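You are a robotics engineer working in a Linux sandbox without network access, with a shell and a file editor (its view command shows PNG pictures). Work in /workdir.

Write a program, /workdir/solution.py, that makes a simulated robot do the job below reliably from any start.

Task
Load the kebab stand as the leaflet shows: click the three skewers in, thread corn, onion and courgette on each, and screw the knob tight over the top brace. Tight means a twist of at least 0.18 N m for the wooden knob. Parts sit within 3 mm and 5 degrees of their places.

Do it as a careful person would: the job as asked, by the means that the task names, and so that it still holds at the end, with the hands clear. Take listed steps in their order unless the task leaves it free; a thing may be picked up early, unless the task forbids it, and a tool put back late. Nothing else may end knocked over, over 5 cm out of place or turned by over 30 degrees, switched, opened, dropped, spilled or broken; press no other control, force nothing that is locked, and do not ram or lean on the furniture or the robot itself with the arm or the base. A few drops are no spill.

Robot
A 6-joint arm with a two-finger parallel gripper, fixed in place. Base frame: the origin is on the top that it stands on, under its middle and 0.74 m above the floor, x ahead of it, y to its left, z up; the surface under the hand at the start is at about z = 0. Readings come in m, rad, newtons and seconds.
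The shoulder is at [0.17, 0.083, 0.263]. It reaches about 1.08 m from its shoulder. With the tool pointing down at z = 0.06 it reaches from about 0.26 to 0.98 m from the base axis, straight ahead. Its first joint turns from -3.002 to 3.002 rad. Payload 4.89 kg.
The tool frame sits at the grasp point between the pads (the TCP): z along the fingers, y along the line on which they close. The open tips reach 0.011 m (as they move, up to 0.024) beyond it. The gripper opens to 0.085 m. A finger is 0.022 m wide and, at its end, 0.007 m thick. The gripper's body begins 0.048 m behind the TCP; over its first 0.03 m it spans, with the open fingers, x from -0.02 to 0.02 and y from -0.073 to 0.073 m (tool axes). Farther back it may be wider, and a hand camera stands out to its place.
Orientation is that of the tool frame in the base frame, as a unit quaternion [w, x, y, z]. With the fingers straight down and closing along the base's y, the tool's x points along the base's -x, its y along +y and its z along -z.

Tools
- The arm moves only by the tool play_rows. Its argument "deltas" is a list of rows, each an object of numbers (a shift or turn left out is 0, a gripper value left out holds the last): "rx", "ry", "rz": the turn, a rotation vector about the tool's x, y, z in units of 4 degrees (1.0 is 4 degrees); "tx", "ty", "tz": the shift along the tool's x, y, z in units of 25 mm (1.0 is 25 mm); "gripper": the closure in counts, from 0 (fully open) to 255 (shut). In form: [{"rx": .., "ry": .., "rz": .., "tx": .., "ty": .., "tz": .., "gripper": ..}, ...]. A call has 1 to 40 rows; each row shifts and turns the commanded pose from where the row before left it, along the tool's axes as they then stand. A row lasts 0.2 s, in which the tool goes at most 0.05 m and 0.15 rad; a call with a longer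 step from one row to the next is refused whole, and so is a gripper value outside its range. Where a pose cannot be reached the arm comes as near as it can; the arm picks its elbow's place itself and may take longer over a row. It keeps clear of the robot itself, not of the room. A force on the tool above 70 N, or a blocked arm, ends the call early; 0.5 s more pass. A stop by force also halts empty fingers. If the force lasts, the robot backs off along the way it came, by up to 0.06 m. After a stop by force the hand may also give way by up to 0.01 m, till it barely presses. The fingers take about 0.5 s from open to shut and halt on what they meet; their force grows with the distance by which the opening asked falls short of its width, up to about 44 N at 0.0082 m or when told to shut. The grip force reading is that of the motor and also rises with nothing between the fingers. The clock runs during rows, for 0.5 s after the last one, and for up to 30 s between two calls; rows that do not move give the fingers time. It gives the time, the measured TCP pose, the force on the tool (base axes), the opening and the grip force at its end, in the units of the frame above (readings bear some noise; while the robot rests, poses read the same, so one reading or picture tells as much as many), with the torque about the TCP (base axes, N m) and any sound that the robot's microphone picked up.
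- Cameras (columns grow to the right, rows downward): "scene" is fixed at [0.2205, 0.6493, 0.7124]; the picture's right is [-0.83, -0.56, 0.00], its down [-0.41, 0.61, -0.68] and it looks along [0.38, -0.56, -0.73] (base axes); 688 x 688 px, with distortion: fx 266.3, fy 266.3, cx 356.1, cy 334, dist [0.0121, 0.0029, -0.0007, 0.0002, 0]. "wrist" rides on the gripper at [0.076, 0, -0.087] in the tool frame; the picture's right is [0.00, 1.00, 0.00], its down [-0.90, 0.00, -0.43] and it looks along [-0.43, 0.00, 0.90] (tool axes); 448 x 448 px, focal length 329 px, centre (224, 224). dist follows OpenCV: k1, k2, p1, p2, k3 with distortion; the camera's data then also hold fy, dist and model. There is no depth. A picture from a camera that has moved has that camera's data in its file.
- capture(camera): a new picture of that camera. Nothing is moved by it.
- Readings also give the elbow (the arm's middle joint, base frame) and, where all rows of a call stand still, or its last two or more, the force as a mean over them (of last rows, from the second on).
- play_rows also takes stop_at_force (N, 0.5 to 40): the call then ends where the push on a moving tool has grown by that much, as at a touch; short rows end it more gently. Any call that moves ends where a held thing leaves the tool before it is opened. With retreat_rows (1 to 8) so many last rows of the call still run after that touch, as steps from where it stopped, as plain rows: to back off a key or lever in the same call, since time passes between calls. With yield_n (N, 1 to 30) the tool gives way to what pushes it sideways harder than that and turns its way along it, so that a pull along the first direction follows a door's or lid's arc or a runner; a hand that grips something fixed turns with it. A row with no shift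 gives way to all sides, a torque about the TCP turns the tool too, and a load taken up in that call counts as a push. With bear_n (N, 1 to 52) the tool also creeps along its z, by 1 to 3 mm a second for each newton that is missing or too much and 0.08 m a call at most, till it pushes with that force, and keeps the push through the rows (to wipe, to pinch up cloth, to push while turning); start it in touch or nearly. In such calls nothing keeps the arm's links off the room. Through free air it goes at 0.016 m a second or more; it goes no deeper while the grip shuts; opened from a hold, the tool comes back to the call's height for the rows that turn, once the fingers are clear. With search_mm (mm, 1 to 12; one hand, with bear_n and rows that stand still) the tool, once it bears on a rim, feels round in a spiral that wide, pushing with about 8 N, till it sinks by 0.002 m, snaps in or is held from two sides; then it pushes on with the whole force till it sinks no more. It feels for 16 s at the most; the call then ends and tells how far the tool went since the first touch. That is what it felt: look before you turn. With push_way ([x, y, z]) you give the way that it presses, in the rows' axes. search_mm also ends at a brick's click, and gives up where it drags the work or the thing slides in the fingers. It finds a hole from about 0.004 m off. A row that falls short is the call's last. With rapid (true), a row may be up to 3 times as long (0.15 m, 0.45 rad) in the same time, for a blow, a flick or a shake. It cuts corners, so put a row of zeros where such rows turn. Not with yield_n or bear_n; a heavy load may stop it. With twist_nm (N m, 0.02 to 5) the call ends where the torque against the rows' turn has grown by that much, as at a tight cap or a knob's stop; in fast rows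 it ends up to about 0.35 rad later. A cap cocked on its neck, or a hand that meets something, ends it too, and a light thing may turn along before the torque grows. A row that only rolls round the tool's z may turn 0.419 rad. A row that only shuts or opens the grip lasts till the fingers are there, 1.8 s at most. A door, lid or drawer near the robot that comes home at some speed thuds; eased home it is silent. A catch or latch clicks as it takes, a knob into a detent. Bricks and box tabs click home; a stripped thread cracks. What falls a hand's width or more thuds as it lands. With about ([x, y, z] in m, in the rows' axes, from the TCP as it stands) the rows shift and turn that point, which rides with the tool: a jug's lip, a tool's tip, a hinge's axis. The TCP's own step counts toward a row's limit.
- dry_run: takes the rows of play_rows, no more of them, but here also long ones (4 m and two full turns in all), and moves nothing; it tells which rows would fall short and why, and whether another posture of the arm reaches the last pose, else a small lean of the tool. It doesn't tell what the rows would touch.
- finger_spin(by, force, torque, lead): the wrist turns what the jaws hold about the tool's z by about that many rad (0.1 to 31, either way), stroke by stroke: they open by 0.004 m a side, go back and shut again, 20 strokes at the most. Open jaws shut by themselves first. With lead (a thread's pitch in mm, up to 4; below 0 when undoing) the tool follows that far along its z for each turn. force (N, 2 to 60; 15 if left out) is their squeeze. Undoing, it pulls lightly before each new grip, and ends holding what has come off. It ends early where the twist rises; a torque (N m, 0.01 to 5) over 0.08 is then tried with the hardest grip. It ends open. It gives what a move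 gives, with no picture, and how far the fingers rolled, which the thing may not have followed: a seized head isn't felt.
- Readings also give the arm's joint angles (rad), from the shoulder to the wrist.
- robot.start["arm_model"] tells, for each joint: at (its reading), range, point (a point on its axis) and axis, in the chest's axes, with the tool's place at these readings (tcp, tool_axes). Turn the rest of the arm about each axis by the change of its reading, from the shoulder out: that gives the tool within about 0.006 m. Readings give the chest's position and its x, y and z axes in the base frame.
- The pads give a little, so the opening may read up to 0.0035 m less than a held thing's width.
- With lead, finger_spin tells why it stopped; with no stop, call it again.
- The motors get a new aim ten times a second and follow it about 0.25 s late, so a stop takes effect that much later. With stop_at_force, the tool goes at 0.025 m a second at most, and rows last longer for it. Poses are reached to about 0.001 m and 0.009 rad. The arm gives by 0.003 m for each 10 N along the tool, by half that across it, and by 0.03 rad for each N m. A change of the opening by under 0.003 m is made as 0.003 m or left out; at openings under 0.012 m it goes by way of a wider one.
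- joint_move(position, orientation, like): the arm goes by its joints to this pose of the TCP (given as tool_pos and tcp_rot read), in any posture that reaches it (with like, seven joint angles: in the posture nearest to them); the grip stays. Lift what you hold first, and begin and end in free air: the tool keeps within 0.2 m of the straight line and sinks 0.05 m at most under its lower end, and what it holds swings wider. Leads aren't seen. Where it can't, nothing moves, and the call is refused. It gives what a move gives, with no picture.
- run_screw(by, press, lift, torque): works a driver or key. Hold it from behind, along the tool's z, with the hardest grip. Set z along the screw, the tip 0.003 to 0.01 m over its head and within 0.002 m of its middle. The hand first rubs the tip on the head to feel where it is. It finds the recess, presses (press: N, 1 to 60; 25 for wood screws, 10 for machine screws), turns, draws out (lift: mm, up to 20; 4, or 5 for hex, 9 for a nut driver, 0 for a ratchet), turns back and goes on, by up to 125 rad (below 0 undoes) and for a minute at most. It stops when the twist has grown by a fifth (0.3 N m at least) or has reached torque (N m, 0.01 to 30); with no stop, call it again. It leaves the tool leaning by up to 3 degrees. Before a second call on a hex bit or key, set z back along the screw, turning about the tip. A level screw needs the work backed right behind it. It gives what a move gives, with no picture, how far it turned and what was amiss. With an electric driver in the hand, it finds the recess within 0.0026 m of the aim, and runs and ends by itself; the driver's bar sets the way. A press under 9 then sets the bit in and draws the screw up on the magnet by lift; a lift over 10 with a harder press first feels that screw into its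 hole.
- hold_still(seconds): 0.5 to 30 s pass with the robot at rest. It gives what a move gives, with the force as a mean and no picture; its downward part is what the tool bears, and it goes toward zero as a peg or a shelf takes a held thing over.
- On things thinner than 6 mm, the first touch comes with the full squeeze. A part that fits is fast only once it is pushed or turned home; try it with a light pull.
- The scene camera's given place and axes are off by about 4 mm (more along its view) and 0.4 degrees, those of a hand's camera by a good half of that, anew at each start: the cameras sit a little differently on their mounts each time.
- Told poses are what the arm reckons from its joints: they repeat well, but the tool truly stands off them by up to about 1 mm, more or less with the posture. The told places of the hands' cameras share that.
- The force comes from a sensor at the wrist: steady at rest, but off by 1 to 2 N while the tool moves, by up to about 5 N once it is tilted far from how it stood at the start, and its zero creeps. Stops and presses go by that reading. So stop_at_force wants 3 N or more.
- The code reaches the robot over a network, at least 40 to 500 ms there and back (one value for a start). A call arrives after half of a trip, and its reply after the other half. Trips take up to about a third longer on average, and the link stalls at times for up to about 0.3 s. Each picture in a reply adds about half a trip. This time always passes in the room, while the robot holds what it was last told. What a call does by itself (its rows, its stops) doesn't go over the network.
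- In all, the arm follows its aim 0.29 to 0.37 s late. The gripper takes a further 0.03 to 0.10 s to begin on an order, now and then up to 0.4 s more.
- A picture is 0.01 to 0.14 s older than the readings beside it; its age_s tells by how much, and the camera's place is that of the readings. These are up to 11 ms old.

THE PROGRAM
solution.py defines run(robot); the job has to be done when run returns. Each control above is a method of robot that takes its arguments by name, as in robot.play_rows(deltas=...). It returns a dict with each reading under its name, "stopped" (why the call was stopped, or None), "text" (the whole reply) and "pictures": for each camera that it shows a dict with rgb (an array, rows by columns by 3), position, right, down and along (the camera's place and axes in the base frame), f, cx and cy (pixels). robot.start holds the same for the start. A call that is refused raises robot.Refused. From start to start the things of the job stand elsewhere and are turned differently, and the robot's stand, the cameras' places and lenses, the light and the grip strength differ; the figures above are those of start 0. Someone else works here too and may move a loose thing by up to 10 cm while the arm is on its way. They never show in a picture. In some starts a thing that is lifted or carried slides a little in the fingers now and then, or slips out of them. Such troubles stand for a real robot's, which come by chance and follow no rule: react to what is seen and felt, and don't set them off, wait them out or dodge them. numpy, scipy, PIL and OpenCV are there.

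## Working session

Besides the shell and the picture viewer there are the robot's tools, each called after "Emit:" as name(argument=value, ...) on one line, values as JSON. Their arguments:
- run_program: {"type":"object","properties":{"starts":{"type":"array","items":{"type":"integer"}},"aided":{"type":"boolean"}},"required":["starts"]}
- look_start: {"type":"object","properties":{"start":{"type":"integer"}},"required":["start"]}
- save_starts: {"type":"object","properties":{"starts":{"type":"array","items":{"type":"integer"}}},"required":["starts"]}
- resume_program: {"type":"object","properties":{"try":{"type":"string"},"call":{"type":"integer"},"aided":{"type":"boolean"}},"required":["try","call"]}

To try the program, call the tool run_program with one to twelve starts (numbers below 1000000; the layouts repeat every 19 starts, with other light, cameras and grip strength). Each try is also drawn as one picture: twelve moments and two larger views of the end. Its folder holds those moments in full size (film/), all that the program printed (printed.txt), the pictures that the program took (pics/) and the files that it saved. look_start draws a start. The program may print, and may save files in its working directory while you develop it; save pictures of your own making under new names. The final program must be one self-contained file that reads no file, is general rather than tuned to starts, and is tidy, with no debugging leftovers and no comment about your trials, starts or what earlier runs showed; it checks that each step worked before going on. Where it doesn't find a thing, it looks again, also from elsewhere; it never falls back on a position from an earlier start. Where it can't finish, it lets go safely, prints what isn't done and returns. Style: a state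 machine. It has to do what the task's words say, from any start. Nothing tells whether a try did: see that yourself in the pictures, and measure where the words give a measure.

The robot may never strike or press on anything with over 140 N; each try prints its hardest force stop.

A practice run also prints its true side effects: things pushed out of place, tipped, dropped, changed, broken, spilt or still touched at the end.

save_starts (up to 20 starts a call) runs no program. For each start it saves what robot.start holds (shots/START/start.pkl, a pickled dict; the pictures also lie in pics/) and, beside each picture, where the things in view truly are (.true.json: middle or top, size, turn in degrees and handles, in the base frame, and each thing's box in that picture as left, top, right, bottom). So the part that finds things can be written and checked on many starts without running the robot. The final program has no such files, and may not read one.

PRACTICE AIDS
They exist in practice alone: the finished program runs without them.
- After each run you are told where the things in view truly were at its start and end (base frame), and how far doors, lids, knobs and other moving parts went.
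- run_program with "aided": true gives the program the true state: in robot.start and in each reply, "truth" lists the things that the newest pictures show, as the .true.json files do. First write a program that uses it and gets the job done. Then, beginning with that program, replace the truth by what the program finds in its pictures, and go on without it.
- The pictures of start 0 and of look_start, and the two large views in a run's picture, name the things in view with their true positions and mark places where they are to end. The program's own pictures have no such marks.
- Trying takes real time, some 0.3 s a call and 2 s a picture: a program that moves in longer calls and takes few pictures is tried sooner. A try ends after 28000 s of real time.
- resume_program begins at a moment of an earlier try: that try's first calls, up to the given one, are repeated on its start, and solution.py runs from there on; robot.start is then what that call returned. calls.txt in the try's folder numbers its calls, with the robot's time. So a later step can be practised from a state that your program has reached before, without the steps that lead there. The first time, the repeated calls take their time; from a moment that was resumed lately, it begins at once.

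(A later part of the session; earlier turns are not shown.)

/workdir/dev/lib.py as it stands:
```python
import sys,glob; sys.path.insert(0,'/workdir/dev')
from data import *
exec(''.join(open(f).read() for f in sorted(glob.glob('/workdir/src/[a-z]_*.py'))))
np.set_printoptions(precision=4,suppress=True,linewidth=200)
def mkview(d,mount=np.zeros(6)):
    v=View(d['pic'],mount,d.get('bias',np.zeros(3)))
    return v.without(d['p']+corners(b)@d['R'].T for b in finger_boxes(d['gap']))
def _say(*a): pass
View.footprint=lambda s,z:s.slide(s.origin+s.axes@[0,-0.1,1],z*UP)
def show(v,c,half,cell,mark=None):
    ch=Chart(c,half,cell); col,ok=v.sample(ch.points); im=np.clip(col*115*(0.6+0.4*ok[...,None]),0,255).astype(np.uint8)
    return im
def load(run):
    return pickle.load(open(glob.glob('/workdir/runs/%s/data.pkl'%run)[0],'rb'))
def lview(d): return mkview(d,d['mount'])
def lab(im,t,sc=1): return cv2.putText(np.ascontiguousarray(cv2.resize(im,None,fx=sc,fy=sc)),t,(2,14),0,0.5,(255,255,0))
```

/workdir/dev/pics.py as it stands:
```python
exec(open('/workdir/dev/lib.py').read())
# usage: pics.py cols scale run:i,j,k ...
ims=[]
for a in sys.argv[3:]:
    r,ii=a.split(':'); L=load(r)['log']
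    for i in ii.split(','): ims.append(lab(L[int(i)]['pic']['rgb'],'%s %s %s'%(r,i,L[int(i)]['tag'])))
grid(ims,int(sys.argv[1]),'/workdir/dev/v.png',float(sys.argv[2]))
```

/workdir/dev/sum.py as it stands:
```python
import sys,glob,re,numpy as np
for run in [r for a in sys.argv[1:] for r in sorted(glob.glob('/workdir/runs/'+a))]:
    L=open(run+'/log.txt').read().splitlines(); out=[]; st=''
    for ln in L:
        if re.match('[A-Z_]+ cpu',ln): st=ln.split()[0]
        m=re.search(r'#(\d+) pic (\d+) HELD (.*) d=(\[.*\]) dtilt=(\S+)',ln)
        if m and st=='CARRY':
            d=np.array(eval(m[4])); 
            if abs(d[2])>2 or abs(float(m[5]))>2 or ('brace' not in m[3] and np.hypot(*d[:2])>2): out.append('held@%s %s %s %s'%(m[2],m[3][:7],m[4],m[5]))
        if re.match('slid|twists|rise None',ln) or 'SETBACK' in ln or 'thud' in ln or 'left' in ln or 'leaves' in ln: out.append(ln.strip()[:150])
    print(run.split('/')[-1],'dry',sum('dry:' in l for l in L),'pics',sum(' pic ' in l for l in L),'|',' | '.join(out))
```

Emit:
run_program(starts=[38,39,40,41,42,43,44,45,46,48], aided=true)

```text
start 38: the program ran to its end; ended at 772 s after 488 calls; force stops 0; side effects: none; picture: runs/033_start38/film.png
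truly, at the start (base frame, m): kebab stand middle [0.763, -0.137, 0.078], turned 0.0 degrees; corn wheel middle [0.411, -0.257, 0.023], turned -6.0 degrees; corn wheel middle [0.499, -0.251, 0.023], turned 140.0 degrees; corn wheel middle [0.612, -0.043, 0.015], turned 173.0 degrees; onion slice middle [0.441, -0.074, 0.012], turned 137.0 degrees; onion slice middle [0.476, -0.4, 0.02], turned 154.0 degrees; onion slice middle [0.494, -0.323, 0.02], turned -97.0 degrees; courgette slice middle [0.713, -0.369, 0.014], turned 21.0 degrees; courgette slice middle [0.794, -0.277, 0.014], turned 70.0 degrees; courgette slice middle [0.397, -0.381, 0.022], turned 5.0 degrees; top brace middle [0.932, -0.201, 0.009], turned -174.0 degrees; steel skewer middle [0.875, -0.311, 0.078], turned -175.0 degrees; steel skewer middle [0.879, -0.366, 0.078], turned -175.0 degrees; steel skewer middle [0.884, -0.421, 0.078], turned -175.0 degrees; wooden knob middle [0.948, -0.331, 0.016], turned 147.0 degrees; vegetable board middle [0.501, -0.296, 0.004], turned 166.0 degrees
truly, at the end (base frame, m): kebab stand middle [0.765, -0.136, 0.078], turned -1.0 degrees; corn wheel middle [0.811, -0.111, 0.049], turned -109.0 degrees; corn wheel middle [0.764, -0.189, 0.049], turned -91.0 degrees; corn wheel middle [0.719, -0.109, 0.049], turned 148.0 degrees; onion slice middle [0.811, -0.11, 0.076], turned -8.0 degrees; onion slice middle [0.764, -0.189, 0.076], turned -78.0 degrees; onion slice middle [0.72, -0.11, 0.076], turned -92.0 degrees; courgette slice middle [0.764, -0.189, 0.102], turned 140.0 degrees; courgette slice middle [0.719, -0.109, 0.102], turned 59.0 degrees; courgette slice middle [0.811, -0.11, 0.102], turned -96.0 degrees; top brace middle [0.776, -0.13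, 0.138], turned 118.0 degrees; steel skewer middle [0.719, -0.109, 0.08], turned 170.0 degrees; steel skewer middle [0.811, -0.11, 0.08], turned 74.0 degrees; steel skewer middle [0.764, -0.189, 0.08], turned 6.0 degrees; wooden knob middle [0.765, -0.136, 0.163], turned -105.0 degrees; skewer block middle [0.88, -0.366, 0.012], turned -175.0 degrees
The stand is loaded; the knob was tightened to 0.33 N m.
loads 14

start 39: the program ran to its end; ended at 873 s after 493 calls; force stops 0; side effects: none; picture: runs/033_start39/film.png
truly, at the start (base frame, m): kebab stand middle [0.665, -0.276, 0.078], turned 180.0 degrees; corn wheel middle [0.45, -0.36, 0.023], turned 45.0 degrees; corn wheel middle [0.393, -0.018, 0.015], turned 108.0 degrees; corn wheel middle [0.433, -0.459, 0.015], turned -114.0 degrees; onion slice middle [0.53, -0.228, 0.02], turned 162.0 degrees; onion slice middle [0.585, -0.07, 0.012], turned -67.0 degrees; onion slice middle [0.349, -0.359, 0.02], turned -162.0 degrees; courgette slice middle [0.521, 0.008, 0.014], turned -142.0 degrees; courgette slice middle [0.867, -0.153, 0.014], turned 59.0 degrees; courgette slice middle [0.665, -0.081, 0.014], turned -24.0 degrees; top brace middle [0.93, -0.364, 0.009], turned 4.0 degrees; steel skewer middle [0.811, -0.28, 0.078], turned 177.0 degrees; steel skewer middle [0.808, -0.335, 0.078], turned 177.0 degrees; steel skewer middle [0.805, -0.39, 0.078], turned 177.0 degrees; wooden knob middle [0.919, -0.267, 0.016], turned -121.0 degrees; vegetable board middle [0.453, -0.28, 0.004], turned -180.0 degrees
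truly, at the end (base frame, m): kebab stand middle [0.664, -0.275, 0.078], turned 180.0 degrees; corn wheel middle [0.709, -0.302, 0.049], turned -119.0 degrees; corn wheel middle [0.664, -0.223, 0.049], turned 20.0 degrees; corn wheel middle [0.618, -0.302, 0.049], turned -32.0 degrees; onion slice middle [0.618, -0.302, 0.076], turned -139.0 degrees; onion slice middle [0.664, -0.223, 0.076], turned -149.0 degrees; onion slice middle [0.71, -0.303, 0.076], turned 51.0 degrees; courgette slice middle [0.664, -0.223, 0.102], turned 126.0 degrees; courgette slice middle [0.71, -0.303, 0.102], turned -129.0 degrees; courgette slice middle [0.618, -0.302, 0.102], turned 16.0 degrees; top brace middle [0.675, -0.282, 0.138], turned 59.0 degrees; steel skewer middle [0.664, -0.222, 0.08], turned 106.0 degrees; steel skewer middle [0.71, -0.302, 0.08], turned 25.0 degrees; steel skewer middle [0.618, -0.302, 0.08], turned -96.0 degrees; wooden knob middle [0.664, -0.275, 0.163], turned -13.0 degrees; leaflet middle [0.692, -0.56, 0.133], turned 180.0 degrees
The stand is loaded; the knob was tightened to 0.29 N m.
loads 14

start 40: the program ran to its end; ended at 849 s after 468 calls; force stops 0; side effects: none; picture: runs/033_start40/film.png
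truly, at the start (base frame, m): kebab stand middle [0.625, -0.28, 0.078], turned -180.0 degrees; corn wheel middle [0.433, -0.236, 0.023], turned 100.0 degrees; corn wheel middle [0.266, -0.153, 0.015], turned 5.0 degrees; corn wheel middle [0.278, -0.274, 0.02], turned -78.0 degrees; onion slice middle [0.474, -0.406, 0.017], turned 25.0 degrees; onion slice middle [0.563, -0.423, 0.012], turned -31.0 degrees; onion slice middle [0.254, -0.381, 0.012], turned 164.0 degrees; courgette slice middle [0.281, -0.455, 0.014], turned -26.0 degrees; courgette slice middle [0.364, -0.346, 0.022], turned 165.0 degrees; courgette slice middle [0.332, -0.072, 0.014], turned -123.0 degrees; top brace middle [0.89, -0.25, 0.009], turned 141.0 degrees; steel skewer middle [0.765, -0.196, 0.078], turned 178.0 degrees; steel skewer middle [0.763, -0.251, 0.078], turned 178.0 degrees; steel skewer middle [0.761, -0.306, 0.078], turned 178.0 degrees; wooden knob middle [0.691, -0.143, 0.016], turned 153.0 degrees; vegetable board middle [0.403, -0.28, 0.004], turned -180.0 degrees
truly, at the end (base frame, m): kebab stand middle [0.624, -0.28, 0.078], turned 180.0 degrees; corn wheel middle [0.67, -0.307, 0.049], turned -69.0 degrees; corn wheel middle [0.578, -0.306, 0.049], turned 41.0 degrees; corn wheel middle [0.625, -0.226, 0.049], turned -150.0 degrees; onion slice middle [0.625, -0.227, 0.076], turned 23.0 degrees; onion slice middle [0.578, -0.306, 0.076], turned 66.0 degrees; onion slice middle [0.67, -0.307, 0.076], turned 18.0 degrees; courgette slice middle [0.625, -0.226, 0.102], turned -54.0 degrees; courgette slice middle [0.67, -0.307, 0.102], turned 15.0 degrees; courgette slice middle [0.578, -0.306, 0.102], turned -81.0 degrees; top brace middle [0.625, -0.266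, 0.138], turned 179.0 degrees; steel skewer middle [0.579, -0.306, 0.08], turned -132.0 degrees; steel skewer middle [0.625, -0.227, 0.08], turned 138.0 degrees; steel skewer middle [0.67, -0.306, 0.08], turned 27.0 degrees; wooden knob middle [0.624, -0.28, 0.163], turned -117.0 degrees; leaflet middle [0.605, -0.564, 0.133], turned -180.0 degrees
The stand is loaded; the knob was tightened to 0.30 N m.
loads 14

start 41: the program ran to its end; ended at 802 s after 530 calls; force stops 0; side effects: none; picture: runs/033_start41/film.png
truly, at the start (base frame, m): kebab stand middle [0.628, -0.334, 0.078], turned 171.0 degrees; corn wheel middle [0.474, -0.273, 0.023], turned -66.0 degrees; corn wheel middle [0.336, -0.322, 0.023], turned 169.0 degrees; corn wheel middle [0.36, -0.484, 0.015], turned -48.0 degrees; onion slice middle [0.279, -0.096, 0.012], turned 33.0 degrees; onion slice middle [0.365, -0.227, 0.02], turned -164.0 degrees; onion slice middle [0.465, -0.065, 0.012], turned 104.0 degrees; courgette slice middle [0.484, -0.377, 0.022], turned 92.0 degrees; courgette slice middle [0.631, -0.145, 0.014], turned -14.0 degrees; courgette slice middle [0.357, -0.087, 0.014], turned -32.0 degrees; top brace middle [0.762, -0.133, 0.009], turned 164.0 degrees; steel skewer middle [0.819, -0.278, 0.078], turned 163.0 degrees; steel skewer middle [0.802, -0.33, 0.078], turned 163.0 degrees; steel skewer middle [0.786, -0.383, 0.078], turned 163.0 degrees; wooden knob middle [0.905, -0.356, 0.016], turned 73.0 degrees; vegetable board middle [0.403, -0.28, 0.004], turned -180.0 degrees
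truly, at the end (base frame, m): kebab stand middle [0.627, -0.333, 0.078], turned 171.0 degrees; corn wheel middle [0.635, -0.28, 0.049], turned -134.0 degrees; corn wheel middle [0.669, -0.366, 0.049], turned 27.0 degrees; corn wheel middle [0.578, -0.352, 0.049], turned 17.0 degrees; onion slice middle [0.577, -0.352, 0.076], turned 71.0 degrees; onion slice middle [0.636, -0.28, 0.076], turned 141.0 degrees; onion slice middle [0.669, -0.366, 0.076], turned -79.0 degrees; courgette slice middle [0.578, -0.352, 0.102], turned -135.0 degrees; courgette slice middle [0.635, -0.281, 0.102], turned -98.0 degrees; courgette slice middle [0.669, -0.366, 0.102], turned 173.0 degrees; top brace middle [0.63, -0.32, 0.138], turned 170.0 degrees; steel skewer middle [0.578, -0.352, 0.08], turned -154.0 degrees; steel skewer middle [0.636, -0.281, 0.08], turned 124.0 degrees; steel skewer middle [0.668, -0.366, 0.08], turned 44.0 degrees; wooden knob middle [0.627, -0.333, 0.163], turned 166.0 degrees; leaflet middle [0.643, -0.552, 0.133], turned 180.0 degrees
approach: the courgette slice does not keep still
The stand is loaded; the knob was tightened to 0.31 N m.
loads 14

start 42: the program ran to its end; ended at 648 s after 500 calls; force stops 1, the hardest at 79 N; side effects: none; picture: runs/033_start42/film.png
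truly, at the start (base frame, m): kebab stand middle [0.713, -0.129, 0.078], turned -72.0 degrees; corn wheel middle [0.682, -0.294, 0.015], turned -105.0 degrees; corn wheel middle [0.28, -0.432, 0.015], turned 134.0 degrees; corn wheel middle [0.366, -0.321, 0.023], turned 29.0 degrees; onion slice middle [0.353, -0.457, 0.012], turned -82.0 degrees; onion slice middle [0.387, -0.202, 0.02], turned -42.0 degrees; onion slice middle [0.608, -0.384, 0.012], turned 71.0 degrees; courgette slice middle [0.459, -0.148, 0.022], turned 176.0 degrees; courgette slice middle [0.687, -0.418, 0.014], turned 24.0 degrees; courgette slice middle [0.469, -0.428, 0.014], turned -84.0 degrees; top brace middle [0.921, -0.206, 0.009], turned 156.0 degrees; steel skewer middle [0.761, -0.293, 0.078], turned -171.0 degrees; steel skewer middle [0.77, -0.347, 0.078], turned -171.0 degrees; steel skewer middle [0.779, -0.402, 0.078], turned -171.0 degrees; wooden knob middle [0.895, -0.399, 0.016], turned 61.0 degrees; vegetable board middle [0.429, -0.255, 0.004], turned 170.0 degrees
truly, at the end (base frame, m): kebab stand middle [0.539, -0.029, 0.078], turned 101.0 degrees; corn wheel middle [0.682, -0.301, 0.015], turned -103.0 degrees; corn wheel middle [0.366, -0.321, 0.023], turned 29.0 degrees; onion slice middle [0.387, -0.202, 0.02], turned -42.0 degrees; onion slice middle [0.608, -0.384, 0.012], turned 71.0 degrees; courgette slice middle [0.459, -0.148, 0.022], turned 176.0 degrees; courgette slice middle [0.687, -0.418, 0.014], turned 24.0 degrees; courgette slice middle [0.469, -0.428, 0.014], turned -84.0 degrees; top brace middle [0.921, -0.206, 0.009], turned 156.0 degrees; steel skewer middle [0.522, -0.079, 0.08], turned -31.0 degrees; steel skewer middle [0.504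, 0.011, 0.08], turned 180.0 degrees; steel skewer middle [0.591, -0.019, 0.08], turned 89.0 degrees; wooden knob middle [0.895, -0.399, 0.016], turned 61.0 degrees; vegetable board middle [0.429, -0.255, 0.004], turned 170.0 degrees; skewer block middle [0.77, -0.348, 0.012], turned -171.0 degrees; chorizo sausage middle [0.168, -0.175, 0.02], turned -85.0 degrees
carry: a move did not arrive: stopped in row 4: the held thing left the tool; the commanded pose is now the measured one
plug_in: a move did not arrive: stopped in row 4: the force on the tool passed its limit at 79 N (the readings are from after the stop); the commanded pose is now the measured one
grasp: the fingers met something on the way to the skewer
grasp: the fingers closed to 0.0000 m on the skewer
carry: the stand is not to be seen
carry: the stand is not to be seen
carry: the stand is not to be seen
carry: the stand is not to be seen
carry: the stand is not to be seen
carry: the stand is not to be seen
carry: the stand is not to be seen
carry: the stand is not to be seen
carry: the stand is not to be seen
carry: the stand is not to be seen
carry: the stand is not to be seen
carry: the stand is not to be seen
carry: the stand is not to be seen
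carry: the stand is not to be seen
carry: the stand is not to be seen
carry: the stand is not to be seen
carry: the stand is not to be seen
carry: the stand is not to be seen
carry: the stand is not to be seen
carry: the stand is not to be seen
carry: the stand is not to be seen
carry: the stand is not to be seen
giving up: a move did not arrive: stopped in row 13: the held thing left the tool; the commanded pose is now the measured one
Not done: skewer, corn wheel, corn wheel, corn wheel, onion slice, onion slice, onion slice, courgette slice, courgette slice, courgette slice, top brace, knob
loads 2

start 43: the program ran to its end; ended at 774 s after 484 calls; force stops 0; side effects: none; picture: runs/033_start43/film.png
truly, at the start (base frame, m): kebab stand middle [0.728, -0.295, 0.078], turned -179.0 degrees; corn wheel middle [0.649, -0.021, 0.015], turned -123.0 degrees; corn wheel middle [0.453, -0.026, 0.015], turned 158.0 degrees; corn wheel middle [0.338, -0.398, 0.015], turned 105.0 degrees; onion slice middle [0.513, -0.377, 0.02], turned 163.0 degrees; onion slice middle [0.601, -0.221, 0.02], turned -93.0 degrees; onion slice middle [0.59, -0.406, 0.017], turned 1.0 degrees; courgette slice middle [0.719, -0.098, 0.014], turned -3.0 degrees; courgette slice middle [0.434, -0.302, 0.022], turned 21.0 degrees; courgette slice middle [0.442, -0.525, 0.014], turned 12.0 degrees; top brace middle [0.834, -0.104, 0.009], turned 70.0 degrees; steel skewer middle [0.865, -0.301, 0.078], turned -164.0 degrees; steel skewer middle [0.881, -0.354, 0.078], turned -164.0 degrees; steel skewer middle [0.896, -0.407, 0.078], turned -164.0 degrees; wooden knob middle [0.977, -0.357, 0.016], turned 92.0 degrees; vegetable board middle [0.503, -0.28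, 0.004], turned -180.0 degrees
truly, at the end (base frame, m): kebab stand middle [0.727, -0.294, 0.078], turned -179.0 degrees; corn wheel middle [0.773, -0.319, 0.049], turned 41.0 degrees; corn wheel middle [0.726, -0.241, 0.049], turned 69.0 degrees; corn wheel middle [0.681, -0.321, 0.049], turned -177.0 degrees; onion slice middle [0.773, -0.319, 0.076], turned 5.0 degrees; onion slice middle [0.726, -0.241, 0.076], turned -161.0 degrees; onion slice middle [0.682, -0.321, 0.076], turned 110.0 degrees; courgette slice middle [0.726, -0.24, 0.102], turned -84.0 degrees; courgette slice middle [0.773, -0.319, 0.102], turned -137.0 degrees; courgette slice middle [0.681, -0.321, 0.102], turned 72.0 degrees; top brace middle [0.738, -0.3, 0.138], turned 60.0 degrees; steel skewer middle [0.726, -0.241, 0.08], turned 128.0 degrees; steel skewer middle [0.773, -0.319, 0.08], turned 27.0 degrees; steel skewer middle [0.682, -0.321, 0.08], turned -73.0 degrees; wooden knob middle [0.727, -0.294, 0.163], turned -174.0 degrees; leaflet middle [0.719, -0.563, 0.133], turned -179.0 degrees
The stand is loaded; the knob was tightened to 0.31 N m.
loads 14

start 44: the program ran to its end; ended at 438 s after 431 calls; force stops 0; side effects: none; picture: runs/033_start44/film.png
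truly, at the start (base frame, m): kebab stand middle [0.325, 0.684, 0.078], turned -87.0 degrees; corn wheel middle [0.221, 0.509, 0.023], turned -113.0 degrees; corn wheel middle [0.106, 0.581, 0.015], turned 145.0 degrees; corn wheel middle [0.366, 0.468, 0.023], turned -170.0 degrees; onion slice middle [0.05, 0.402, 0.012], turned -134.0 degrees; onion slice middle [0.384, 0.267, 0.012], turned 112.0 degrees; onion slice middle [0.179, 0.714, 0.012], turned -60.0 degrees; courgette slice middle [0.018, 0.489, 0.014], turned 16.0 degrees; courgette slice middle [0.395, 0.385, 0.022], turned -94.0 degrees; courgette slice middle [0.313, 0.394, 0.022], turned -166.0 degrees; top brace middle [0.05, 0.832, 0.009], turned -26.0 degrees; steel skewer middle [0.287, 0.836, 0.078], turned -93.0 degrees; steel skewer middle [0.342, 0.833, 0.078], turned -93.0 degrees; steel skewer middle [0.397, 0.831, 0.078], turned -93.0 degrees; wooden knob middle [0.312, 0.954, 0.016], turned 92.0 degrees; pork sausage middle [0.295, 0.218, 0.02], turned -5.0 degrees
truly, at the end (base frame, m): kebab stand middle [0.328, 0.682, 0.078], turned -103.0 degrees; corn wheel middle [0.221, 0.509, 0.023], turned -113.0 degrees; corn wheel middle [0.106, 0.581, 0.015], turned 145.0 degrees; corn wheel middle [0.366, 0.468, 0.023], turned -170.0 degrees; onion slice middle [0.05, 0.402, 0.012], turned -134.0 degrees; onion slice middle [0.384, 0.267, 0.012], turned 112.0 degrees; onion slice middle [0.179, 0.714, 0.012], turned -60.0 degrees; courgette slice middle [0.018, 0.489, 0.014], turned 16.0 degrees; courgette slice middle [0.395, 0.385, 0.022], turned -94.0 degrees; courgette slice middle [0.313, 0.394, 0.022], turned -166.0 degrees; top brace middle [0.05, 0.832, 0.009], turned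 -26.0 degrees; steel skewer middle [0.287, 0.836, 0.078], turned -93.0 degrees; steel skewer middle [0.344, 0.631, 0.08], turned -54.0 degrees; steel skewer middle [0.397, 0.83, 0.078], turned -93.0 degrees; wooden knob middle [0.312, 0.954, 0.016], turned 92.0 degrees; skewer block middle [0.343, 0.833, 0.012], turned -93.0 degrees
click_in: the skewer did not click in
carry: the stand is not to be seen
carry: the stand is not to be seen
carry: the stand is not to be seen
carry: the stand is not to be seen
carry: the stand is not to be seen
carry: the stand is not to be seen
carry: the stand is not to be seen
carry: the stand is not to be seen
carry: the stand is not to be seen
carry: the stand is not to be seen
carry: the stand is not to be seen
carry: the stand is not to be seen
carry: the stand is not to be seen
carry: the stand is not to be seen
carry: the stand is not to be seen
carry: the stand is not to be seen
carry: the stand is not to be seen
carry: the stand is not to be seen
carry: the stand is not to be seen
carry: the stand is not to be seen
carry: the stand is not to be seen
carry: the stand is not to be seen
carry: the stand is not to be seen
carry: the stand is not to be seen
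carry: the stand is not to be seen
carry: the stand is not to be seen
carry: the stand is not to be seen
carry: a move did not arrive: stopped in row 10: the held thing left the tool; the commanded pose is now the measured one
Not done: skewer, skewer, skewer, corn wheel, corn wheel, corn wheel, onion slice, onion slice, onion slice, courgette slice, courgette slice, courgette slice, top brace, knob
loads 0

start 45: the program ran to its end; ended at 712 s after 480 calls; force stops 0; side effects: none; picture: runs/033_start45/film.png
truly, at the start (base frame, m): kebab stand middle [0.625, -0.299, 0.078], turned 174.0 degrees; corn wheel middle [0.627, -0.111, 0.015], turned 61.0 degrees; corn wheel middle [0.33, -0.372, 0.023], turned -3.0 degrees; corn wheel middle [0.524, -0.122, 0.015], turned -12.0 degrees; onion slice middle [0.228, -0.429, 0.012], turned -37.0 degrees; onion slice middle [0.261, -0.22, 0.012], turned 106.0 degrees; onion slice middle [0.453, -0.302, 0.02], turned 131.0 degrees; courgette slice middle [0.419, -0.423, 0.014], turned -95.0 degrees; courgette slice middle [0.375, -0.086, 0.014], turned -100.0 degrees; courgette slice middle [0.47, -0.224, 0.022], turned 24.0 degrees; top brace middle [0.852, -0.149, 0.009], turned 145.0 degrees; steel skewer middle [0.767, -0.308, 0.078], turned 180.0 degrees; steel skewer middle [0.767, -0.363, 0.078], turned 180.0 degrees; steel skewer middle [0.767, -0.418, 0.078], turned 180.0 degrees; wooden knob middle [0.874, -0.262, 0.016], turned -20.0 degrees
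truly, at the end (base frame, m): kebab stand middle [0.643, -0.361, 0.078], turned 174.0 degrees; corn wheel middle [0.686, -0.392, 0.049], turned -3.0 degrees; corn wheel middle [0.649, -0.308, 0.049], turned -52.0 degrees; corn wheel middle [0.595, -0.382, 0.049], turned -1.0 degrees; onion slice middle [0.686, -0.392, 0.076], turned -40.0 degrees; onion slice middle [0.594, -0.382, 0.076], turned 103.0 degrees; onion slice middle [0.648, -0.308, 0.076], turned 78.0 degrees; courgette slice middle [0.595, -0.383, 0.102], turned -62.0 degrees; courgette slice middle [0.649, -0.307, 0.102], turned -175.0 degrees; courgette slice middle [0.686, -0.392, 0.102], turned -22.0 degrees; top brace middle [0.654, -0.369, 0.138], turned 53.0 degrees; steel skewer middle [0.686, -0.392, 0.08], turned 154.0 degrees; steel skewer middle [0.649, -0.308, 0.08], turned 124.0 degrees; steel skewer middle [0.595, -0.382, 0.08], turned -106.0 degrees; wooden knob middle [0.643, -0.361, 0.163], turned 73.0 degrees; leaflet middle [0.605, -0.564, 0.133], turned -180.0 degrees
calibrate: the pictures of the stand disagree
The stand is loaded; the knob was tightened to 0.33 N m.
loads 14

start 46: the program ran to its end; ended at 785 s after 483 calls; force stops 0; side effects: none; picture: runs/033_start46/film.png
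truly, at the start (base frame, m): kebab stand middle [0.683, -0.289, 0.078], turned -180.0 degrees; corn wheel middle [0.336, -0.349, 0.021], turned 41.0 degrees; corn wheel middle [0.519, -0.029, 0.015], turned -56.0 degrees; corn wheel middle [0.552, -0.403, 0.021], turned -92.0 degrees; onion slice middle [0.44, -0.077, 0.012], turned 119.0 degrees; onion slice middle [0.462, -0.411, 0.016], turned -133.0 degrees; onion slice middle [0.329, -0.442, 0.012], turned 68.0 degrees; courgette slice middle [0.34, -0.112, 0.014], turned 30.0 degrees; courgette slice middle [0.817, -0.209, 0.014], turned -10.0 degrees; courgette slice middle [0.398, -0.274, 0.022], turned 114.0 degrees; top brace middle [0.952, -0.342, 0.009], turned 153.0 degrees; steel skewer middle [0.815, -0.292, 0.078], turned -177.0 degrees; steel skewer middle [0.818, -0.347, 0.078], turned -177.0 degrees; steel skewer middle [0.82, -0.402, 0.078], turned -177.0 degrees; wooden knob middle [0.674, -0.098, 0.016], turned -18.0 degrees; vegetable board middle [0.453, -0.28, 0.004], turned -180.0 degrees
truly, at the end (base frame, m): kebab stand middle [0.683, -0.29, 0.078], turned -180.0 degrees; corn wheel middle [0.729, -0.316, 0.049], turned -110.0 degrees; corn wheel middle [0.682, -0.236, 0.049], turned -147.0 degrees; corn wheel middle [0.637, -0.317, 0.049], turned -6.0 degrees; onion slice middle [0.682, -0.236, 0.076], turned 40.0 degrees; onion slice middle [0.636, -0.317, 0.076], turned -42.0 degrees; onion slice middle [0.729, -0.316, 0.076], turned -70.0 degrees; courgette slice middle [0.682, -0.236, 0.102], turned -41.0 degrees; courgette slice middle [0.636, -0.317, 0.102], turned 67.0 degrees; courgette slice middle [0.729, -0.317, 0.102], turned -47.0 degrees; top brace middle [0.683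, -0.277, 0.138], turned 179.0 degrees; steel skewer middle [0.682, -0.237, 0.08], turned 109.0 degrees; steel skewer middle [0.729, -0.316, 0.08], turned 23.0 degrees; steel skewer middle [0.637, -0.317, 0.08], turned -116.0 degrees; wooden knob middle [0.683, -0.29, 0.163], turned 79.0 degrees; leaflet middle [0.635, -0.559, 0.133], turned -179.0 degrees
The stand is loaded; the knob was tightened to 0.32 N m.
loads 14

start 48: the program ran to its end; ended at 861 s after 479 calls; force stops 0; side effects: none; picture: runs/033_start48/film.png
truly, at the start (base frame, m): kebab stand middle [0.579, -0.288, 0.078], turned 175.0 degrees; corn wheel middle [0.549, -0.059, 0.015], turned -45.0 degrees; corn wheel middle [0.248, -0.494, 0.015], turned 155.0 degrees; corn wheel middle [0.428, -0.06, 0.015], turned 33.0 degrees; onion slice middle [0.274, -0.07, 0.012], turned -7.0 degrees; onion slice middle [0.342, -0.338, 0.02], turned -67.0 degrees; onion slice middle [0.465, -0.427, 0.012], turned 178.0 degrees; courgette slice middle [0.526, -0.427, 0.014], turned -164.0 degrees; courgette slice middle [0.727, -0.222, 0.014], turned -65.0 degrees; courgette slice middle [0.263, -0.26, 0.022], turned 144.0 degrees; top brace middle [0.82, -0.083, 0.009], turned 123.0 degrees; steel skewer middle [0.752, -0.309, 0.078], turned 173.0 degrees; steel skewer middle [0.745, -0.363, 0.078], turned 173.0 degrees; steel skewer middle [0.739, -0.418, 0.078], turned 173.0 degrees; wooden knob middle [0.863, -0.379, 0.016], turned -80.0 degrees; vegetable board middle [0.353, -0.28, 0.004], turned -180.0 degrees
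truly, at the end (base frame, m): kebab stand middle [0.579, -0.289, 0.078], turned 176.0 degrees; corn wheel middle [0.531, -0.312, 0.049], turned -12.0 degrees; corn wheel middle [0.583, -0.235, 0.049], turned 125.0 degrees; corn wheel middle [0.623, -0.318, 0.049], turned -168.0 degrees; onion slice middle [0.582, -0.236, 0.076], turned -84.0 degrees; onion slice middle [0.622, -0.318, 0.076], turned 139.0 degrees; onion slice middle [0.531, -0.312, 0.076], turned -81.0 degrees; courgette slice middle [0.53, -0.312, 0.102], turned -55.0 degrees; courgette slice middle [0.623, -0.318, 0.102], turned 113.0 degrees; courgette slice middle [0.582, -0.235, 0.102], turned 100.0 degrees; top brace middle [0.589, -0.296, 0.138], turned 54.0 degrees; steel skewer middle [0.582, -0.236, 0.08], turned 100.0 degrees; steel skewer middle [0.622, -0.318, 0.08], turned 19.0 degrees; steel skewer middle [0.531, -0.312, 0.08], turned -81.0 degrees; wooden knob middle [0.579, -0.289, 0.163], turned 9.0 degrees; leaflet middle [0.555, -0.564, 0.133], turned -180.0 degrees
The stand is loaded; the knob was tightened to 0.30 N m.
loads 14
```

```bash
cd /workdir && python3 dev/ev3.py '033_start4[1245]' | cut -c1-500; awk '/^CARRY/{n++} n>=1' runs/033_start44/log.txt | sed -n '1,48p' | cut -c1-200; python3 dev/sum.py '033_*' | cut -c1-330
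```

```text
== 033_start41
 11: L A !(courgette does not keep still #362 p72) L A G C T V
 13: L A G SD L A G C Sc Ti twists [0.0, 0.08, 0.09, 0.11, 0.12, 0.16, 0.19, 0.24, 0.23, 0.15, 0.27, 0.35] V
== 033_start42
 1: L A G C !(a move did not arrive: stopped in row 4: held th #76 p16) Sv Ex <[0.694,-0.25,0.028] d=[0.6,0.3,0.8] tilt 82/81> G C P Rg K V
 2: UNFINISHED L A G C P !(a move did not arrive: stopped in row 4: force o #147 p26) Sv Ex <[0.663,-0.146,0.08] d=[0.4,12.6,2.5] tilt 16/0> G !(fingers met something on way to skewer #170 p30) Ex <[0.663,-0.146,0.08] d=[-7.9,7.7,1.9] tilt 14/0> G !(fingers closed to 0.0000 m on skewer #189 p33) Ex <[0.663,-0.146,0.08] d=[0.5,-0.8,3.5] tilt 0/0> G C !(stand is not to be seen #221 p40) C !(stand is not to be seen #234 p44) C !(stand is not to be seen #247 p48) C !(stand is not to be seen #260 p52
== 033_start44
 0: UNFINISHED Sv Cal L A G C P K !(skewer did not click in #63 p13) C !(stand is not to be seen #77 p17) C !(stand is not to be seen #90 p21) C !(stand is not to be seen #103 p25) C !(stand is not to be seen #116 p29) C !(stand is not to be seen #129 p33) C !(stand is not to be seen #142 p37) C !(stand is not to be seen #155 p41) C !(stand is not to be seen #168 p45) C !(stand is not to be seen #181 p49) C !(stand is not to be seen #194 p53) C !(stand is not to be seen #207 p57) C !(stand is no
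== 033_start45
 0: Sv Cal !(pictures of stand disagree #29 p8) Cal L A G C P K V
 13: L A G C Sc Ti twists [0.0, 0.08, 0.08, 0.1, 0.12, 0.15, 0.19, 0.24, 0.28, 0.17, 0.31, 0.36] V
CARRY cpu=9 ('skewer', [0.3429, 0.8324, 0.032], np.float64(0.0))
  #49 play_ n=13  t=65 p=[0.3192, 0.7144, 0.2812] F=[0.2, 0.4, -0.3] T=[-0.03, 0.07, 0.01] gap=0.0048/30  
  #50 pic 12 HELD steel skewer d=[-1.0, 0.5, -34.7] dtilt=-0
  #52 play_ n=4  t=67 p=[0.3554, 0.6384, 0.263] F=[0.9, -0.7, -0.2] T=[0.1, 0.15, 0.03] gap=0.0048/30  
  #53 joint n=0  t=68 p=[0.3553, 0.6386, 0.2629] F=[0.7, -0.6, -0.4] T=[0.08, 0.11, 0.03] gap=0.0048/30  
PLUG_IN cpu=9 ('skewer', [0.3429, 0.8324, 0.032], np.float64(0.0))
  #54 play_ n=4  t=69 p=[0.3556, 0.6389, 0.1399] F=[-2.9, -3.8, 20.6] T=[-0.06, 0.19, 0.02] gap=0.0048/30 snap 
      err [0.6, 0.6, 9.1]
  #55 play_ n=10 {'stop_at_force': 12} t=72 p=[0.3553, 0.64, 0.1136] F=[-2.6, -1.1, 22.4] T=[0.02, 0.24, 0.04] gap=0.0048/30  
      err [0.3, 1.7, 10.6]
  #56 pic 13 HELD steel skewer d=[-1.1, -0.4, -7.1] dtilt=-0
confirm [1.   0.   0.   0.91] [0.0004 0.0007 0.    ]
CLICK_IN cpu=9 ('skewer', [0.3429, 0.8324, 0.032], np.float64(0.0))
  #57 play_ n=5  t=74 p=[0.3548, 0.64, 0.0994] F=[-4.4, -3.4, 29.3] T=[-0.06, 0.24, 0.03] gap=0.0048/30  
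      err [-0.2, 1.7, 13.4]
  #58 play_ n=1  t=75 p=[0.3548, 0.64, 0.0994] F=[-5.0, -5.2, 35.3] T=[-0.08, 0.32, 0.02] gap=0.0048/30  
      err [-0.2, 1.7, 16.4]
  #59 play_ n=1  t=76 p=[0.3548, 0.64, 0.0993] F=[-5.5, -6.2, 41.2] T=[-0.16, 0.4, 0.02] gap=0.0048/31  
      err [-0.2, 1.7, 19.3]
  #60 play_ n=1  t=77 p=[0.3548, 0.6401, 0.0991] F=[-6.1, -8.2, 47.1] T=[0.0, 0.41, 0.01] gap=0.0048/30  
      err [-0.2, 1.8, 22.1]
  #61 play_ n=1  t=78 p=[0.3548, 0.6401, 0.099] F=[-9.4, -11.3, 54.9] T=[-0.55, 0.53, 0.0] gap=0.0048/30  
      err [-0.2, 1.8, 25.0]
  #62 play_ n=1  t=79 p=[0.3548, 0.6402, 0.099] F=[-11.7, -15.8, 63.7] T=[-0.29, 0.45, 0.01] gap=0.0048/31  
      err [-0.2, 1.9, 28.0]
  #63 play_ n=3  t=80 p=[0.3547, 0.6399, 0.0993] F=[0.9, 3.9, -0.5] T=[0.35, 0.05, 0.01] gap=0.0048/30  
  SETBACK the skewer did not click in
RECOVER cpu=9 ('skewer', [0.3429, 0.8324, 0.032], np.float64(0.0))
  #64 play_ n=9  t=83 p=[0.3556, 0.6399, 0.2712] F=[0.7, -0.2, -15.7] T=[-0.03, 0.11, -0.01] gap=0.0048/31  
      err [0.9, 0.0, 0.2]
  #65 joint n=0  t=84 p=[0.3549, 0.6397, 0.2704] F=[0.5, -0.3, -15.9] T=[-0.03, 0.08, 0.02] gap=0.0048/29  
CARRY cpu=9 ('skewer', [0.3429, 0.8324, 0.032], np.float64(0.0))
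  #67 play_ n=5  t=86 p=[0.3186, 0.714, 0.2802] F=[0.7, -1.1, -15.3] T=[0.1, 0.13, 0.02] gap=0.0048/30  
      err [-0.1, 0.1, -0.8]
  #68 pic 14 HELD steel skewer d=[-0.4, -1.2, 4.3] dtilt=33
  #70 play_ n=9  t=89 p=[0.3131, 0.6955, 0.3801] F=[0.7, -0.1, -15.0] T=[0.0, 0.13, 0.02] gap=0.0048/30  
      err [-0.0, 0.4, -0.9]
  #71 pic 15 HELD steel skewer d=[0.2, -0.5, 4.4] dtilt=36
  #73 play_ n=12  t=92 p=[0.3295, 0.6938, 0.4312] F=[0.7, 0.1, -15.5] T=[0.02, 0.13, 0.0] gap=0.0048/30  
      err [-0.0, 0.9, 0.2]
  #74 pic 16 HELD steel skewer d=[-1.3, -2.0, 4.3] dtilt=36
  #76 play_ n=10  t=95 p=[0.3192, 0.7142, 0.2803] F=[0.5, -0.2, -14.5] T=[0.05, 0.09, 0.01] gap=0.0048/30  
      err [0.5, 0.3, -0.7]
  #77 pic 17 HELD steel skewer d=[-1.1, -1.3, 4.2] dtilt=36
  SETBACK the stand is not to be seen
RECOVER cpu=11 ('skewer', [0.3429, 0.8324, 0.032], np.float64(0.0))
  #78 joint n=0  t=97 p=[0.319, 0.7144, 0.2792] F=[0.7, -0.5, -14.5] T=[0.08, 0.14, 0.03] gap=0.0048/30  
CARRY cpu=11 ('skewer', [0.3429, 0.8324, 0.032], np.float64(0.0))
033_start38 dry 0 pics 82 | held@22 steel s [-0.5, 1.2, 2.7] -0 | twists [0.0, 0.03, 0.06, 0.05, 0.1, 0.11, 0.16, 0.2, 0.19, 0.25, 0.31, 0.36]
033_start39 dry 0 pics 80 | slid [-0.0008  0.0001  0.0027] | twists [0.0, 0.09, 0.08, 0.1, 0.13, 0.16, 0.18, 0.24, 0.22, 0.17, 0.25, 0.3, 0.26, 0.21, 0.21, 0.31, 0.25, 0.17, 0.3, 0.28]
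033_start40 dry 4 pics 81 | held@63 courget [-0.6, 0.4, -4.5] 1 | slid [0.0003 0.0005 0.0044] | twists [0.0, 0.09, 0.09, 0.1, 0.12, 0.16, 0.2, 0.14, 0.23, 0.28, 0.32]
033_start41 dry 4 pics 93 | held@28 corn wh [1.2, 0.3, -3.1] 1 | held@55 onion s [2.2, 0.1, -2.1] 0 | SETBACK the courgette slice does not keep still | twists [0.0, 0.08, 0.09, 0.11, 0.12, 0.16, 0.19, 0.24, 0.23, 0.15, 0.27, 0.35]
033_start42 dry 0 pics 125 | #76 play_ n=4  t=108 p=[0.7245, -0.076, 0.2681] F=[0.5, -0.2, -0.1] T=[0.05, 0.07, 0.01] gap=0.0000/37 thud stopped in row 4: the held thing left the  | SETBACK a move did not arrive: stopped in row 4: the held thing left the tool; the commanded pose is now the measured one | slid [ 0.0058 -0.0039  0
033_start43 dry 0 pics 83 | twists [0.0, -0.0, 0.09, 0.11, 0.13, 0.16, 0.19, 0.22, 0.29, 0.34]
033_start44 dry 2 pics 125 | held@12 steel s [-1.0, 0.5, -34.7] -0 | SETBACK the skewer did not click in | held@14 steel s [-0.4, -1.2, 4.3] 33 | held@15 steel s [0.2, -0.5, 4.4] 36 | held@16 steel s [-1.3, -2.0, 4.3] 36 | held@17 steel s [-1.1, -1.3, 4.2] 36 | SETBACK the stand is not to be seen | held@18 steel s [-0.8, -1.7, 4
033_start45 dry 0 pics 83 | SETBACK the pictures of the stand disagree | twists [0.0, 0.08, 0.08, 0.1, 0.12, 0.15, 0.19, 0.24, 0.28, 0.17, 0.31, 0.36]
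033_start46 dry 0 pics 84 | held@71 courget [-0.7, -0.2, 1.8] 3 | twists [0.0, 0.09, 0.1, 0.12, 0.16, 0.21, 0.23, 0.29, 0.21, 0.21, 0.2, 0.31, 0.32]
033_start48 dry 0 pics 84 | held@69 courget [-0.7, -0.9, 0.6] 8 | twists [0.0, 0.08, 0.09, 0.13, 0.13, 0.18, 0.22, 0.28, 0.32]
```

```bash
cd /workdir && sed -n '/#138 /,/#150 /p' runs/033_start42/log.txt | cut -c1-200; sed -n '/#205 /,/#214 /p' runs/033_start42/log.txt | cut -c1-200; python3 dev/pics.py 3 1 033_start44:12,13 033_start42:26,27 033_start43:12,13
```

```text
  #138 play_ n=12 {'stop_at_force': 7} t=210 p=[0.7789, -0.4022, 0.1041] F=[0.0, 0.3, -0.2] T=[-0.03, 0.0, 0.01] gap=0.0229/0  
  #139 play_ n=1  t=211 p=[0.7789, -0.4022, 0.104] F=[0.1, 0.1, 0.2] T=[0.01, 0.01, 0.01] gap=0.0048/44  
  #140 play_ n=4  t=212 p=[0.7795, -0.402, 0.1439] F=[0.0, 0.0, -0.9] T=[0.01, 0.01, 0.0] gap=0.0048/44  
CARRY cpu=18 ('skewer', [0.7793, -0.4019, 0.032], np.float64(0.0))
  #142 play_ n=15  t=216 p=[0.7434, -0.1196, 0.2813] F=[0.1, 0.3, -1.1] T=[-0.03, 0.0, 0.0] gap=0.0048/44  
  #143 pic 26 HELD steel skewer d=[-0.3, -0.5, 0.2] dtilt=-0
  #145 play_ n=4  t=219 p=[0.6626, -0.1466, 0.2637] F=[0.0, 0.2, -0.4] T=[-0.02, 0.01, 0.01] gap=0.0000/30 thud 
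      err [-0.2, -0.4, 0.7]
  #146 joint n=0  t=219 p=[0.6627, -0.1465, 0.2634] F=[-0.1, 0.3, -0.4] T=[-0.04, 0.0, 0.01] gap=0.0000/38  the held thing left the tool
PLUG_IN cpu=18 ('skewer', [0.7793, -0.4019, 0.032], np.float64(0.0))
  #147 play_ n=4  t=221 p=[0.6649, -0.1473, 0.1722] F=[-1.4, 0.2, 5.1] T=[0.04, -0.02, 0.0] gap=0.0000/38 snap stopped in row 4: the force on the tool passed its limit at 79 N (the readings are from a
  SETBACK a move did not arrive: stopped in row 4: the force on the tool passed its limit at 79 N (the readings are from after the stop); the commanded pose is now the measured one
RECOVER cpu=18 ('skewer', [0.7793, -0.4019, 0.032], np.float64(0.0))
  #148 play_ n=1  t=223 p=[0.6646, -0.1473, 0.1733] F=[0.1, 0.2, -0.4] T=[-0.01, 0.0, 0.0] gap=0.0300/0  
  #149 play_ n=2  t=224 p=[0.6642, -0.1472, 0.2008] F=[0.1, 0.2, -0.3] T=[-0.01, 0.01, -0.01] gap=0.0300/0  
  #150 joint n=0  t=225 p=[0.6643, -0.1472, 0.2008] F=[0.0, 0.2, -0.5] T=[-0.01, -0.02, -0.01] gap=0.0300/0  
  #205 joint n=0  t=326 p=[0.663, -0.1471, 0.1751] F=[0.0, 0.3, 0.1] T=[-0.02, 0.0, 0.02] gap=0.0229/0  
GRASP cpu=27 ('skewer', [0.6635, -0.1466, 0.038], np.float64(0.2))
  #206 play_ n=1  t=327 p=[0.663, -0.147, 0.1699] F=[-0.3, 0.0, 0.3] T=[0.02, -0.05, 0.02] gap=0.0229/0  
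  #207 play_ n=12 {'stop_at_force': 7} t=330 p=[0.6634, -0.1465, 0.1104] F=[0.0, -0.2, 0.0] T=[0.05, -0.02, 0.02] gap=0.0229/0  
  #208 play_ n=1  t=331 p=[0.6632, -0.1464, 0.1095] F=[0.1, -0.2, -0.2] T=[0.01, -0.06, 0.03] gap=0.0048/44  
  #209 play_ n=4  t=333 p=[0.663, -0.1463, 0.1499] F=[0.7, -0.1, -15.3] T=[0.02, 0.3, -0.04] gap=0.0048/44  
CARRY cpu=27 ('skewer', [0.6635, -0.1466, 0.038], np.float64(0.2))
  #211 play_ n=23  t=339 p=[0.7448, -0.1211, 0.28] F=[0.0, 0.1, -16.7] T=[-0.02, -0.07, 0.0] gap=0.0048/44  
      err [0.5, 0.6, -0.5]
  #212 pic 37 HELD steel skewer d=[4.0, 0.9, -5.0] dtilt=33
  #214 play_ n=9  t=342 p=[0.726, -0.1169, 0.3801] F=[0.1, -0.1, -16.5] T=[0.06, -0.05, -0.01] gap=0.0048/44  
```

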